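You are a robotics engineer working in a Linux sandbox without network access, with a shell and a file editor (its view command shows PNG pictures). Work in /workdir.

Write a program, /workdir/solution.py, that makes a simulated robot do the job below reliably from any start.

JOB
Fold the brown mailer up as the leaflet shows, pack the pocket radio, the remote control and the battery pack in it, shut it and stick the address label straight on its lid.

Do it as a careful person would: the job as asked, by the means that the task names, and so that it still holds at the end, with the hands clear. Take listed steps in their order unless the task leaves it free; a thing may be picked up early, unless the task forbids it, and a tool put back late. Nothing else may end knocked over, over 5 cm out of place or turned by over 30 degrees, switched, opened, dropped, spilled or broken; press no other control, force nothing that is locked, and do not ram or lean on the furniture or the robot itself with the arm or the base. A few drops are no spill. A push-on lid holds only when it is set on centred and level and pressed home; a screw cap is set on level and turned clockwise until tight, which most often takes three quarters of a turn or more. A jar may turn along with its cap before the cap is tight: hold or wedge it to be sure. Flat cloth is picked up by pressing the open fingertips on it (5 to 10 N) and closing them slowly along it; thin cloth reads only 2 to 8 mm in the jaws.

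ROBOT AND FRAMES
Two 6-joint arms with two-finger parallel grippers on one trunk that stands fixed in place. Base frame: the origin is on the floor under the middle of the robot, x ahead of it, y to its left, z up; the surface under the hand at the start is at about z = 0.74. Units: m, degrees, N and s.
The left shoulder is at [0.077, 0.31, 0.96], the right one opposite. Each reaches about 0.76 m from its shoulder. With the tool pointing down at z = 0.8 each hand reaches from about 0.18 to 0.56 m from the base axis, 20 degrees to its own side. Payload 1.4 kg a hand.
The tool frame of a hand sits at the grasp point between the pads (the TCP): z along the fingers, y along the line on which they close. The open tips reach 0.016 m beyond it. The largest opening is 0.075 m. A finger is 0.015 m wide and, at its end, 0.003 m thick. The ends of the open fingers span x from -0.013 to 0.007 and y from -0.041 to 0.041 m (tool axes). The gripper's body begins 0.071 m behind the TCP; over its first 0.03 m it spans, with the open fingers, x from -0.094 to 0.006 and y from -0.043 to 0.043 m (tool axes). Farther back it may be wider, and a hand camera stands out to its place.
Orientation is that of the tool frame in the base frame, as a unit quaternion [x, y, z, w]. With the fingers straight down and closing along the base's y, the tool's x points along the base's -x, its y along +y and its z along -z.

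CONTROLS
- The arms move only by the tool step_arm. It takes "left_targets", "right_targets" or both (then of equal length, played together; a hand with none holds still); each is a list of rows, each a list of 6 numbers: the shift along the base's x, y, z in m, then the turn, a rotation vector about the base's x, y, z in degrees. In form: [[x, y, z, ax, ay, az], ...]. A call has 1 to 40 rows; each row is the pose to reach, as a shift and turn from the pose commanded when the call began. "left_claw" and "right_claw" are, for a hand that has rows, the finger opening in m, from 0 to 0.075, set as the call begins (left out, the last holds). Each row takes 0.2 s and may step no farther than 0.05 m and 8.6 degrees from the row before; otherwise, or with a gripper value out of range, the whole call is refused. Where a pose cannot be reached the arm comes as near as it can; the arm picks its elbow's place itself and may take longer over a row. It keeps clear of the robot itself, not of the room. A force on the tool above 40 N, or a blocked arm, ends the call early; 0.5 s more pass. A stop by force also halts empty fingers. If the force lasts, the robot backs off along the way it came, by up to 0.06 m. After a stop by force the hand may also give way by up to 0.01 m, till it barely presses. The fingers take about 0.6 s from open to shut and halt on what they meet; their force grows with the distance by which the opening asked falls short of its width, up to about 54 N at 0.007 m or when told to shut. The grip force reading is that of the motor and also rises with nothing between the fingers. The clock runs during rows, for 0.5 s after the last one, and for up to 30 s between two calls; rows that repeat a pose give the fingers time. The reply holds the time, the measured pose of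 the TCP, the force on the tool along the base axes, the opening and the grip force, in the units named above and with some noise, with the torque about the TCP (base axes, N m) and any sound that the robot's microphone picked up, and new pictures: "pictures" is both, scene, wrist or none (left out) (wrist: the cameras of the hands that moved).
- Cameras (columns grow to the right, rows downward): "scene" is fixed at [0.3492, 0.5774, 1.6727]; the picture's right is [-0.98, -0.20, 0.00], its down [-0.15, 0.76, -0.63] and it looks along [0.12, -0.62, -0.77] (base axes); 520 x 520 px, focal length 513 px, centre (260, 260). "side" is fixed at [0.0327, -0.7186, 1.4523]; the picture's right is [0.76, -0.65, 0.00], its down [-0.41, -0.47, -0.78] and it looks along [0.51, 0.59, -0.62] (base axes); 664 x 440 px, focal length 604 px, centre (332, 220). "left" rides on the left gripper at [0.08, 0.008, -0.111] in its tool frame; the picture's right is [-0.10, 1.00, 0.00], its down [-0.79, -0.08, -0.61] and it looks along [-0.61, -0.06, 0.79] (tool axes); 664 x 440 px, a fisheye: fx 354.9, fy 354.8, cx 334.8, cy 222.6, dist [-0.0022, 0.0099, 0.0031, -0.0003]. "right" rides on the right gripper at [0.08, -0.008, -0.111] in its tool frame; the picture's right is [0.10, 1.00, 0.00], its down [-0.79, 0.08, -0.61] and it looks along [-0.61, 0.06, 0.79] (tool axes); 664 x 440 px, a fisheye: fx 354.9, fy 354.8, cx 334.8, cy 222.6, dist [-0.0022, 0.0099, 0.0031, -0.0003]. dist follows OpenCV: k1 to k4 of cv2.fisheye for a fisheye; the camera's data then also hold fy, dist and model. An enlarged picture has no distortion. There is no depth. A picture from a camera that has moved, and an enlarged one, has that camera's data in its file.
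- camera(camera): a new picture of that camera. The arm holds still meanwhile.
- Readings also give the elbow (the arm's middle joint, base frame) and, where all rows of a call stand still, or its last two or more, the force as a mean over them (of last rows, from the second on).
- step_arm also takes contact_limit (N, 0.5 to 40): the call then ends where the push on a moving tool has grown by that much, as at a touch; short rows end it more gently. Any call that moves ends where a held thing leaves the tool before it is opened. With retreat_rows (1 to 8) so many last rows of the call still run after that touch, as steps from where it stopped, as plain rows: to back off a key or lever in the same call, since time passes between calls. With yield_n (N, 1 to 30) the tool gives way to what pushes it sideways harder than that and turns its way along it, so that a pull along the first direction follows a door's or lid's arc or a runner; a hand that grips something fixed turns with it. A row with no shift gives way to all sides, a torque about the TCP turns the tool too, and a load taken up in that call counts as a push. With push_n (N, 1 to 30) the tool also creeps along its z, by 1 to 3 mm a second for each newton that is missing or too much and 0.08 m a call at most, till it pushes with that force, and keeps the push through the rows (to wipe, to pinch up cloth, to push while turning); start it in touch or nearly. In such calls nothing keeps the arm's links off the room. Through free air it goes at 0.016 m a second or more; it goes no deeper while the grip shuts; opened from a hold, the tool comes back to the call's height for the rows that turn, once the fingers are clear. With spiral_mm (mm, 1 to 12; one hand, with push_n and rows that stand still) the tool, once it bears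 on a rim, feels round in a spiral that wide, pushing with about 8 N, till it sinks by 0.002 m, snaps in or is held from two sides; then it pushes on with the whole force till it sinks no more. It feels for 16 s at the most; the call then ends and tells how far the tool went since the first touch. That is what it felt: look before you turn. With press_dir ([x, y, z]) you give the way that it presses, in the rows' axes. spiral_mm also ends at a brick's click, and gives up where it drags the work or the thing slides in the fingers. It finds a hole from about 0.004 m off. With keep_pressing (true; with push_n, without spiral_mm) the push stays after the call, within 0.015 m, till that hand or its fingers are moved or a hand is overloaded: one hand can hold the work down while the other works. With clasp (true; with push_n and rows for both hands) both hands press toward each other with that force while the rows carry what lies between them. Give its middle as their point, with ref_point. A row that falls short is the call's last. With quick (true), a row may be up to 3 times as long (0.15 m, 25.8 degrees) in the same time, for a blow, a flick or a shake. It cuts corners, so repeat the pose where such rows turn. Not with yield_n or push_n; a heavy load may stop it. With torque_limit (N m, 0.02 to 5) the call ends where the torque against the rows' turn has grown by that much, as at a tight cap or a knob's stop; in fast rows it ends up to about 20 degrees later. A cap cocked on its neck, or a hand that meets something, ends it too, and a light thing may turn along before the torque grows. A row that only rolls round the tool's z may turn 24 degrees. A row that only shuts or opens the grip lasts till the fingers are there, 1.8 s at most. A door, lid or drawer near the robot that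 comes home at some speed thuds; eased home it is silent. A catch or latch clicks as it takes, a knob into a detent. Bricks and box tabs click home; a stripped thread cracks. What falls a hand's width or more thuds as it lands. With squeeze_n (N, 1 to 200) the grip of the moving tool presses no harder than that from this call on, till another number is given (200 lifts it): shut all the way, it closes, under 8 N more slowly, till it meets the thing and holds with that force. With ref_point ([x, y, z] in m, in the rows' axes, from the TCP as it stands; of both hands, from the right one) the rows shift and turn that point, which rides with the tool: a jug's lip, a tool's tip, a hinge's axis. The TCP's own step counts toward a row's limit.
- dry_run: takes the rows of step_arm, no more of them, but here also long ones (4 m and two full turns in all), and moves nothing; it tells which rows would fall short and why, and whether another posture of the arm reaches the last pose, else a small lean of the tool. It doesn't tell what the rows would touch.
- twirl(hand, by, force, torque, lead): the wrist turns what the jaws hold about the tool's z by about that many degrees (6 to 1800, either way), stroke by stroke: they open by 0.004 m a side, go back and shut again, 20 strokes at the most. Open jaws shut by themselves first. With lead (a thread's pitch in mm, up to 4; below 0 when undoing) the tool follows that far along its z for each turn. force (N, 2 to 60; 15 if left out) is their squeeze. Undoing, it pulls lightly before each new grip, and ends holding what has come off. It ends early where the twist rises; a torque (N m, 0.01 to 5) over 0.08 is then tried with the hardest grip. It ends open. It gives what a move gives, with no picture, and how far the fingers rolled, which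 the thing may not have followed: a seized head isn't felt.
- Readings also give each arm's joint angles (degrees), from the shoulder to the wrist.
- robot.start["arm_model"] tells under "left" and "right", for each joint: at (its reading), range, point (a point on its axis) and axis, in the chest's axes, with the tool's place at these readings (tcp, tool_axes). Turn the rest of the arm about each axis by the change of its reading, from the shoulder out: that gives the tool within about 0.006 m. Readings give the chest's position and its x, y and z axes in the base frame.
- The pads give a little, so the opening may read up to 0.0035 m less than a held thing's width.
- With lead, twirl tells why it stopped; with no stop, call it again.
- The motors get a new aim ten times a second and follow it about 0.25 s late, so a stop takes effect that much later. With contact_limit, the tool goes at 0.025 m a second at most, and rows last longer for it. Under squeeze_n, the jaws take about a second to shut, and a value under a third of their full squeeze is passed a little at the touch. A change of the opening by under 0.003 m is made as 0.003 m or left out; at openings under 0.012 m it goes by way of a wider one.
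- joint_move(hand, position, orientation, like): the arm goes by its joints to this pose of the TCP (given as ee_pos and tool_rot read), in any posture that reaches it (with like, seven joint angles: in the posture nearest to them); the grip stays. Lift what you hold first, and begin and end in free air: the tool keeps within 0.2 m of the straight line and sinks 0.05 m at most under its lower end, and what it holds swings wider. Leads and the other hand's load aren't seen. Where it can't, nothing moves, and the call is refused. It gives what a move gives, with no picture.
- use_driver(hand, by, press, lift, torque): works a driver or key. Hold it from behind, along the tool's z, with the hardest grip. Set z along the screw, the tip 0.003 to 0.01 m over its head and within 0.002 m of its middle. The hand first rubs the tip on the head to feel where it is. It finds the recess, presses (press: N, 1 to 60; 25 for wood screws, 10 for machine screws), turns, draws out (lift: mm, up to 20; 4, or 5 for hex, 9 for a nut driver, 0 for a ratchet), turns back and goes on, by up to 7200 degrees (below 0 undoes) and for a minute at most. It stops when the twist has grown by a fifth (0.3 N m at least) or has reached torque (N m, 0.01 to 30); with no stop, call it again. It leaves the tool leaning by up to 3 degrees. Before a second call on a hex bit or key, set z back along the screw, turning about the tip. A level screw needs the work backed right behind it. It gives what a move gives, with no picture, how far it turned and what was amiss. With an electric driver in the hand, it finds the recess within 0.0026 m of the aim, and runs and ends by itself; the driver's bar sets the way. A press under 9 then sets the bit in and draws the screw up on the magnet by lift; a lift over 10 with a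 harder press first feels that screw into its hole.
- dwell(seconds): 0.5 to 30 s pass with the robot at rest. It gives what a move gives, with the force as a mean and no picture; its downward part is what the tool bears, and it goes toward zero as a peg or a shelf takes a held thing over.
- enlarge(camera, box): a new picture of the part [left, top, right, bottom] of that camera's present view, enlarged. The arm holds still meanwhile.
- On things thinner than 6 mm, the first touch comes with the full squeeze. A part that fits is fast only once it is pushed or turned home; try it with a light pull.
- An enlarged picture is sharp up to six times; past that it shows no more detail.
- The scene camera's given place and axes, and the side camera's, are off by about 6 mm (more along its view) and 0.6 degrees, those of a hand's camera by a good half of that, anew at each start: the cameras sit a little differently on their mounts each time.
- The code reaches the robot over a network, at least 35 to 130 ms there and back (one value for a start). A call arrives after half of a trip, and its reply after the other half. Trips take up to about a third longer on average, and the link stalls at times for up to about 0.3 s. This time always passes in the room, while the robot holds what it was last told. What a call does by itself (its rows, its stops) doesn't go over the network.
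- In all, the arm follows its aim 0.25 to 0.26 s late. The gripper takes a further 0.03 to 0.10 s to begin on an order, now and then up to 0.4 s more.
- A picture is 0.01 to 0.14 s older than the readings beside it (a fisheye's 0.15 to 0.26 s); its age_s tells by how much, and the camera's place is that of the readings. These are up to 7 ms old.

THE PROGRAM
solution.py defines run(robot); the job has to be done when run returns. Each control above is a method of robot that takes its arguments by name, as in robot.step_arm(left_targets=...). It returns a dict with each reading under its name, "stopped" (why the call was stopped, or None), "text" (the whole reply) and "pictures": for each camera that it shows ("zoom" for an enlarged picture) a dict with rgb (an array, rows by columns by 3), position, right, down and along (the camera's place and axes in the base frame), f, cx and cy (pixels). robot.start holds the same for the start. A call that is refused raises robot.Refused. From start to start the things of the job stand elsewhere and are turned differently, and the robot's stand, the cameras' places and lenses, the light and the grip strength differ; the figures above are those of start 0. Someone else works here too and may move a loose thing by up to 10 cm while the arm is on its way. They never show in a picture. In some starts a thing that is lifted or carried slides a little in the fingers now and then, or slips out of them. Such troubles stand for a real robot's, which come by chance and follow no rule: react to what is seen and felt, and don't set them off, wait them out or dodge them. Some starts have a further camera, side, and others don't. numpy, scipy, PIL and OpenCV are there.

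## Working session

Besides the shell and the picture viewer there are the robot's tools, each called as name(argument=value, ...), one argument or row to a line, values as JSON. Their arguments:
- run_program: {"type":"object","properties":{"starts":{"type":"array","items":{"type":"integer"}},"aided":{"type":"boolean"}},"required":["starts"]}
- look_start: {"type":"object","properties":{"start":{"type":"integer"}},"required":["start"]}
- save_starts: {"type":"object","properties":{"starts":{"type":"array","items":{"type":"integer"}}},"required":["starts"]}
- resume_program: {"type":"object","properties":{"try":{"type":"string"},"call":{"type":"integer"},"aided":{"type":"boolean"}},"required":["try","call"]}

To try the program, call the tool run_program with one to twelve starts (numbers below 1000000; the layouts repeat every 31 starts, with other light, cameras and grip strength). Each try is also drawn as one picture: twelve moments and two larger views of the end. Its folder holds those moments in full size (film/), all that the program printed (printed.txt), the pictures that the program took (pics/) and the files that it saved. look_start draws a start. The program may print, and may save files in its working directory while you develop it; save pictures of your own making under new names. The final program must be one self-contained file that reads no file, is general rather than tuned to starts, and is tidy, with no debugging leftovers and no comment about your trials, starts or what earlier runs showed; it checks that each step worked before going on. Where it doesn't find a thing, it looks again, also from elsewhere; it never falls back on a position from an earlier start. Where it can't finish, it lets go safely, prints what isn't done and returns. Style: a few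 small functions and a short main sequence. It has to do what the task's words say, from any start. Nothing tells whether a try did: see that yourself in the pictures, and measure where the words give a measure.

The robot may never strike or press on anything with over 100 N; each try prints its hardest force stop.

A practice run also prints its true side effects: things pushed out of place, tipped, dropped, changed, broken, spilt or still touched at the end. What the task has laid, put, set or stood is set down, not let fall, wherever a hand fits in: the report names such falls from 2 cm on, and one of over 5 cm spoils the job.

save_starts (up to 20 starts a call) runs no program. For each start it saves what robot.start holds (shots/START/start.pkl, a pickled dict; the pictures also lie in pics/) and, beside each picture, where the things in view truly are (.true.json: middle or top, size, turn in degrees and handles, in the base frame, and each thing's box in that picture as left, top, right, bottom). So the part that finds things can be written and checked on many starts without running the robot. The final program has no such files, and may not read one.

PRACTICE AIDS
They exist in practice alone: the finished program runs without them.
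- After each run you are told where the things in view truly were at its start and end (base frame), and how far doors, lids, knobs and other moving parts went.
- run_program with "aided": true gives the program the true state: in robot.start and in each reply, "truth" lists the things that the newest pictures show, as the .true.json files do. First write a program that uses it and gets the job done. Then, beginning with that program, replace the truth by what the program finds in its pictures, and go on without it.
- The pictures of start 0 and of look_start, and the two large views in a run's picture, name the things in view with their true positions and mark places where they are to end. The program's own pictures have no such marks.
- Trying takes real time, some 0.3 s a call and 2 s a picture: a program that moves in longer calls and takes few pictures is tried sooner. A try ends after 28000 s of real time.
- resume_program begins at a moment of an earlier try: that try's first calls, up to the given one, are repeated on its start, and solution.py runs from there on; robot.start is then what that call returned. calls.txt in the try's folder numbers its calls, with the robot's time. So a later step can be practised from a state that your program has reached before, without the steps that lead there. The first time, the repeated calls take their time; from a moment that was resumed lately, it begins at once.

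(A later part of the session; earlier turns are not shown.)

View /workdir/v/a.png

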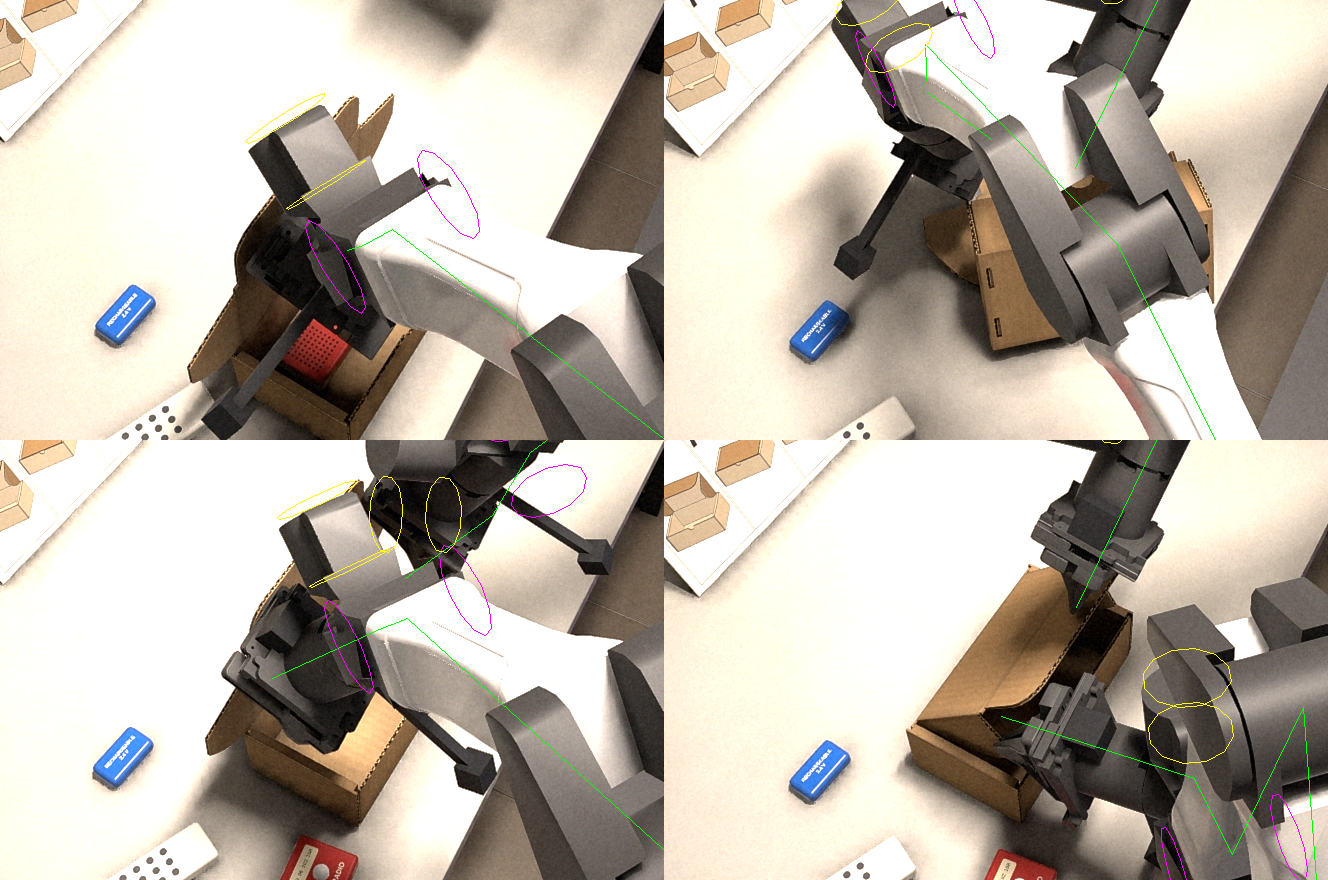

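```bash
cd /workdir; ls; ls exp; wc -l exp/*.py; cat mk
```

```text
O.pkl
cal.py
cal2.py
coll.py
dry.py
exp
geo.py
mk
mont.py
pics
rect.py
runs
shots
solution.py
start0
summ.py
t.py
top.py
v
e1.py
e10.py
e11.py
e12.py
e13.py
e14.py
e15.py
e16.py
e17.py
e18.py
e19.py
e2.py
e20.py
e21.py
e22.py
e23.py
e24.py
e25.py
e26.py
e27.py
e28.py
e29.py
e3.py
e30.py
e31.py
e32.py
e33.py
e34.py
e35.py
e36.py
e37.py
e4.py
e5.py
e6.py
e7.py
e8.py
e9.py
lib0.py
lib1.py
model.py
s1.py
s2.py
s3.py
   17 exp/e1.py
   21 exp/e10.py
   30 exp/e11.py
   25 exp/e12.py
   16 exp/e13.py
   10 exp/e14.py
   16 exp/e15.py
    9 exp/e16.py
    6 exp/e17.py
   18 exp/e18.py
   25 exp/e19.py
   20 exp/e2.py
   11 exp/e20.py
   14 exp/e21.py
    8 exp/e22.py
    5 exp/e23.py
   12 exp/e24.py
    9 exp/e25.py
   20 exp/e26.py
   13 exp/e27.py
    9 exp/e28.py
   13 exp/e29.py
   16 exp/e3.py
   20 exp/e30.py
   11 exp/e31.py
   14 exp/e32.py
   10 exp/e33.py
    3 exp/e34.py
    3 exp/e35.py
    8 exp/e36.py
   10 exp/e37.py
   14 exp/e4.py
    7 exp/e5.py
    6 exp/e6.py
   16 exp/e7.py
    5 exp/e8.py
   17 exp/e9.py
   81 exp/lib0.py
  138 exp/lib1.py
   61 exp/model.py
   81 exp/s1.py
  162 exp/s2.py
   86 exp/s3.py
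 1096 total
#!/bin/bash
cd /workdir; cat exp/lib1.py exp/s1.py exp/s2.py exp/s3.py exp/$1.py > solution.py; python3 dry.py $2 2>&1 | tail -4 | cut -c1-250
```

```bash
cd /workdir; cat exp/lib1.py
```

```text
import numpy as np, cv2, pickle, time
from scipy.spatial.transform import Rotation as Rot, Slerp
np.set_printoptions(precision=4,suppress=True,linewidth=160)
HANDS=('left','right')
def rv(v): return Rot.from_rotvec(np.array(v,float),degrees=True).as_matrix()
def unit(v): v=np.array(v,float); return v/np.linalg.norm(v)
DOWN=np.diag([-1.,1,-1])
def frame(z,y):
    z=unit(z); y=unit(np.array(y,float)-z*np.dot(y,z)); return np.c_[np.cross(y,z),y,z]

LAG=np.array([.25,.65,.45,.4,.35,.3]); SAG=np.array([0,.9,0,2.6,0,0])
def torques(q):
    s=lambda a:np.sin(np.radians(a)); pit=q[1]+q[2]+q[3]
    t4=s(pit)*(.07+.1*s(q[4])); t3=t4+s(q[1]+q[2]-13.76)*.45
    return np.array([0,t3+s(q[1])*.75,t3,t4,0,0])
KP=np.array([80,80,80,20,12,10.])
TIP=np.array([0,0,.016])
class Bot:
    def __init__(s,robot,cal):
        s.r=robot; s.last=dict(robot.start); s.cal=cal; s.log=[]; s.n=0; s.states=[]
        s.cmd={h:s.read(h) for h in HANDS}; s.lag={h:np.zeros(6) for h in HANDS}
        s.aim={h:(*s.pose(h),np.zeros(6)) for h in HANDS}
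    def read(s,h): return np.array(s.last[h+'_ee_pos']),Rot.from_quat(s.last[h+'_tool_rot']).as_matrix()
    def pose(s,h):
        q=ik(h,*s.read(h)); p,R=fk(h,q+s.cal[h][:6]+SAG*torques(q)); return p+R@TIP+s.cal[h][6:9]/1e3,R
    def joints(s,h,p,R):
        q=ik(h,p-R@TIP-s.cal[h][6:9]/1e3,R)-s.cal[h][:6]; return q-SAG*torques(q)
    def rows(s,h,way,step,turn):
        p,R,F=s.aim[h]; out=[]
        for q,Q,G in way:
            w=Rot.from_matrix(Q@R.T).as_rotvec(degrees=True)
            n=int(max(1,np.ceil(max(np.linalg.norm(q-p)/step,np.linalg.norm(w)/turn,np.linalg.norm(G-F)/4)-1e-6)))
            out+=[(p+(q-p)*k/n,rv(w*k/n)@R,F+(G-F)*k/n) for k in range(1,n+1)]
            p,R,F=q,Q,G
        return out
    def go(s,left=None,right=None,step=.03,turn=6,hold=0,**kw):
        P={h:s.rows(h,w,step,turn) for h,w in (('left',left),('right',right)) if w is not None}
        n=max(len(v) for v in P.values())+hold; C={}
        for h in P:
            P[h]+= [P[h][-1]]*(n-len(P[h])); C[h]=[]; q0=s.joints(h,*s.aim[h][:2])
            for w in P[h]:
                q=s.joints(h,*w[:2])
                if not (np.all(q>LIM[:,0]+1) and np.all(q<LIM[:,1]-1)): raise RuntimeError(f'reach {h} {np.round(s.M.T@(w[0]-s.c)*1e3)} {q}')
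                s.lag[h]=np.clip(s.lag[h]+3*(q-q0),-LAG,LAG); q0=q
                dq=np.degrees(jac(h,q).T@np.r_[w[2][:3],w[2][3:]+np.cross(w[1]@TIP,w[2][:3])]/KP) if w[2].any() else 0
                C[h].append(fk(h,q+s.lag[h]+dq))
        for a in range(0,n,40):
            k=dict(kw)
            if a+40<n: k.pop('pictures',None)
            for h in P:
                p,R=s.cmd[h]
                k[h+'_targets']=[[*map(float,q-p),*map(float,Rot.from_matrix(Q@R.T).as_rotvec(degrees=True))] for q,Q in C[h][a:a+40]]
                s.cmd[h]=C[h][a:a+40][-1]; s.aim[h]=P[h][a:a+40][-1]
            r=s.r.step_arm(**k); s.last.update(r); s.n+=1; s.log.append((dict(s.cmd),{k:v for k,v in r.items() if k!='pictures'}))
            s.states.append((r['time_s'],pickle.dumps((s.cmd,s.lag,s.aim,s.c,s.M,{k:v for k,v in s.last.items() if k!='pictures'})))); pickle.dump(s.states,open('state.pkl','wb'))
            for k in r:
                if 'reach' in k or 'micro' in k or 'sound' in k or 'hear' in k or 'click' in k: print('  !',k,r[k])
            if r['stopped'] or any('out of reach' in k for k in r):
                print('STOP',r['stopped'])
                for h in P: s.cmd[h]=s.read(h); s.aim[h]=(*s.pose(h),np.zeros(6))
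                break
        return r
    def show(s,h,tag=''):
        p,R=s.pose(h); c,C,_=s.aim[h]
        print(tag,h[0],'tip',np.round(s.M.T@(p-s.c)*1e3,1),'err',np.round(s.M.T@(p-c)*1e3,1),'F',np.round(s.M.T@s.last[h+'_ft_force'],0),'op',s.last[h+'_opening'])
    def P(s,x,y,z): return s.c+s.M@[x,y,z]/1e3
    def W(s,pos,z=(0,0,-1),y=(-1,0,0),f=(0,0,0),F=(0,0,0),T=(0,0,0)): R=s.M@frame(z,y); return s.P(*pos)-R@f/1e3,R,np.r_[s.M@F,s.M@T+np.cross(R@f/1e3,s.M@F)]
    def look(s,tag='',cam='side',at=(0,30,30),half=.16):
        r=zoom(s,cam,s.P(*at),half); o=''
        for t in r.get('truth',[]):
            if 'now' in t: o+=' %s=%.0f'%(''.join(w[:1] if w in('left','right') else w[:2] for w in t['name'].split()[2:]),t['now']) if abs(t['now'])>.6 else ''
            elif t['name']=='brown mailer': o+=' M%s/%.0f/%.0f'%(np.round(s.M.T@(t['centre']-s.c)*1e3).astype(int),t['yaw'],t['tilt'])
        print(tag,'>',o); return r
    def locate(s,cam='side'):
        A=[];B=[]
        K={'':(0,0),'front wall':(0,-54),'back wall':(0,54),'right outer wall':(98.3,0),'left outer wall':(-98.3,0)}
        for c in ('side','scene'):
            for t in zoom(s,c,s.P(0,0,0),.16).get('truth',[]):
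                n=t['name'][13:]
                if t['name'].startswith('brown mailer') and n in K: A.append(K[n]); B.append((t.get('pivot') or t['centre'])[:2])
        if len(set(A))<2: print('locate failed'); return
        A=np.array(A)@[1,1j]/1e3; B=np.array(B)@[1,1j]; a=np.angle(((B-B.mean())*np.conj(A-A.mean())).sum()); c=B.mean()-np.exp(1j*a)*A.mean()
        s.c=np.array([c.real,c.imag,.74]); s.M=rv([0,0,np.degrees(a)])
def start14(robot):
    b=Bot(robot,{'left':np.array([-.06,-1.3,.9,-1.5,-.45,.46,-.7,.8,0]),'right':np.array([-.27,-.95,.3,1.35,.36,2.7,6.3,.3,0])})
    b.c=np.array([.376,-.081,.74]); b.M=rv([0,0,-82.5])
    if robot.start['time_s']>0:
        S=[x for x in pickle.load(open('/workdir/runs/%s_start14/state.pkl'%FROM,'rb')) if x[0]<=robot.start['time_s']+1e-3]
        b.cmd,b.lag,b.aim,b.c,b.M,b.last=pickle.loads(S[-1][1]); b.states=S
    b.cams=pickle.load(open('/workdir/shots/14/start.pkl','rb'))['pictures']
    return b
def project(cam,P):
    d=np.asarray(P,float)-cam['position']; x,y,z=d@cam['right'],d@cam['down'],d@cam['along']
    if 'dist' in cam:
        r=np.hypot(x,y)+1e-12; t=np.arctan2(r,z); k=cam['dist']; t=t*(1+k[0]*t**2+k[1]*t**4+k[2]*t**6+k[3]*t**8)
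        return np.stack([cam['f']*t*x/r+cam['cx'],cam['fy']*t*y/r+cam['cy']],-1)
    return np.stack([cam['f']*x/z+cam['cx'],cam['f']*y/z+cam['cy']],-1)
def zoom(b,name,P,half):
    cam=b.cams[name]; u=project(cam,P); H,W=cam['rgb'].shape[:2]
    w=half*cam['f']/np.dot(np.array(P)-cam['position'],cam['along']); hw=w*W/H
    box=[int(max(0,u[0]-hw)),int(max(0,u[1]-w)),int(min(W,u[0]+hw)),int(min(H,u[1]+w))]
    return b.r.enlarge(camera=name,box=box)
LIM=np.array([[-148,173],[-88,118],[2,175],[-88,88],[2,178],[-118,118.]])
def ik(h,p,R):
    """joint angles (6) for a tool pose; nan where out of reach"""
    sg=1 if h=='right' else -1
    W=np.array(p)+R@[-.0444,0,-.1662]-[.06,-sg*.3,.96]
    az=np.arctan2(W[1],W[0]); e=np.array([np.cos(az),np.sin(az),0]); n=np.array([-e[1],e[0],0]); z=R[:,2]
    pitch=np.arctan2(z@e,z[2])%(2*np.pi); d=np.array([np.sin(pitch),np.cos(pitch)])
    a,c=np.array([W@e-.02,W[2]])-.0739*d
    L=np.hypot(a,c); k=(L*L-.264**2-.2522**2)/(2*.264*.2522)
    if abs(k)>1: return np.full(6,np.nan)
    el=np.arccos(k); q2=np.arctan2(a,c)-np.arctan2(.2522*np.sin(el),.264+.2522*k)
    q2,q3=np.degrees(q2),np.degrees(el)+13.76
    a5=-np.cos(pitch)*e+np.sin(pitch)*np.array([0,0,1.]); y0=np.cross(a5,z)
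    return np.array([sg*np.degrees(az),q2,q3,np.degrees(pitch)-q2-q3,90+-sg*np.degrees(np.arcsin(z@n)),sg*np.degrees(np.arctan2(-R[:,1]@np.cross(z,y0),R[:,1]@y0))*-1])
def margin(h,p,R):
    q=ik(h,p,R)
    return -99 if np.isnan(q[0]) else min(np.min(q-LIM[:,0]),np.min(LIM[:,1]-q),q[2]-20)
def fk(h,q):
    sg=1 if h=='right' else -1
    R=rv([0,0,sg*q[0]]); p=np.array([.06,-sg*.3,.96])+R@[.02,0,0]
    for a,L in ((q[1],.264),(q[2]-13.76,.2522),(q[3]+13.76,.0739)):
        R=R@rv([0,a,0]); p=p+R[:,2]*L
    R=R@rv([sg*(q[4]-90),0,0])@rv([0,0,sg*q[5]])
    return p+R@[.0444,0,.1662],R

def sd(a): return np.sin(np.radians(a))
def cd(a): return np.cos(np.radians(a))
def jac(h,q):
    p,R=fk(h,q); J=np.zeros((6,6))
    for j in range(6):
        a,A=fk(h,q+np.eye(6)[j]*.01); J[:3,j]=(a-p)/np.radians(.01); J[3:,j]=Rot.from_matrix(A@R.T).as_rotvec()/np.radians(.01)
    return J

def tilt(a,toward):
    """tool axis leaning a degrees from straight down toward a bearing in the box frame (0: +X, 90: +Y)"""
    return (sd(a)*cd(toward),sd(a)*sd(toward),-cd(a))
```

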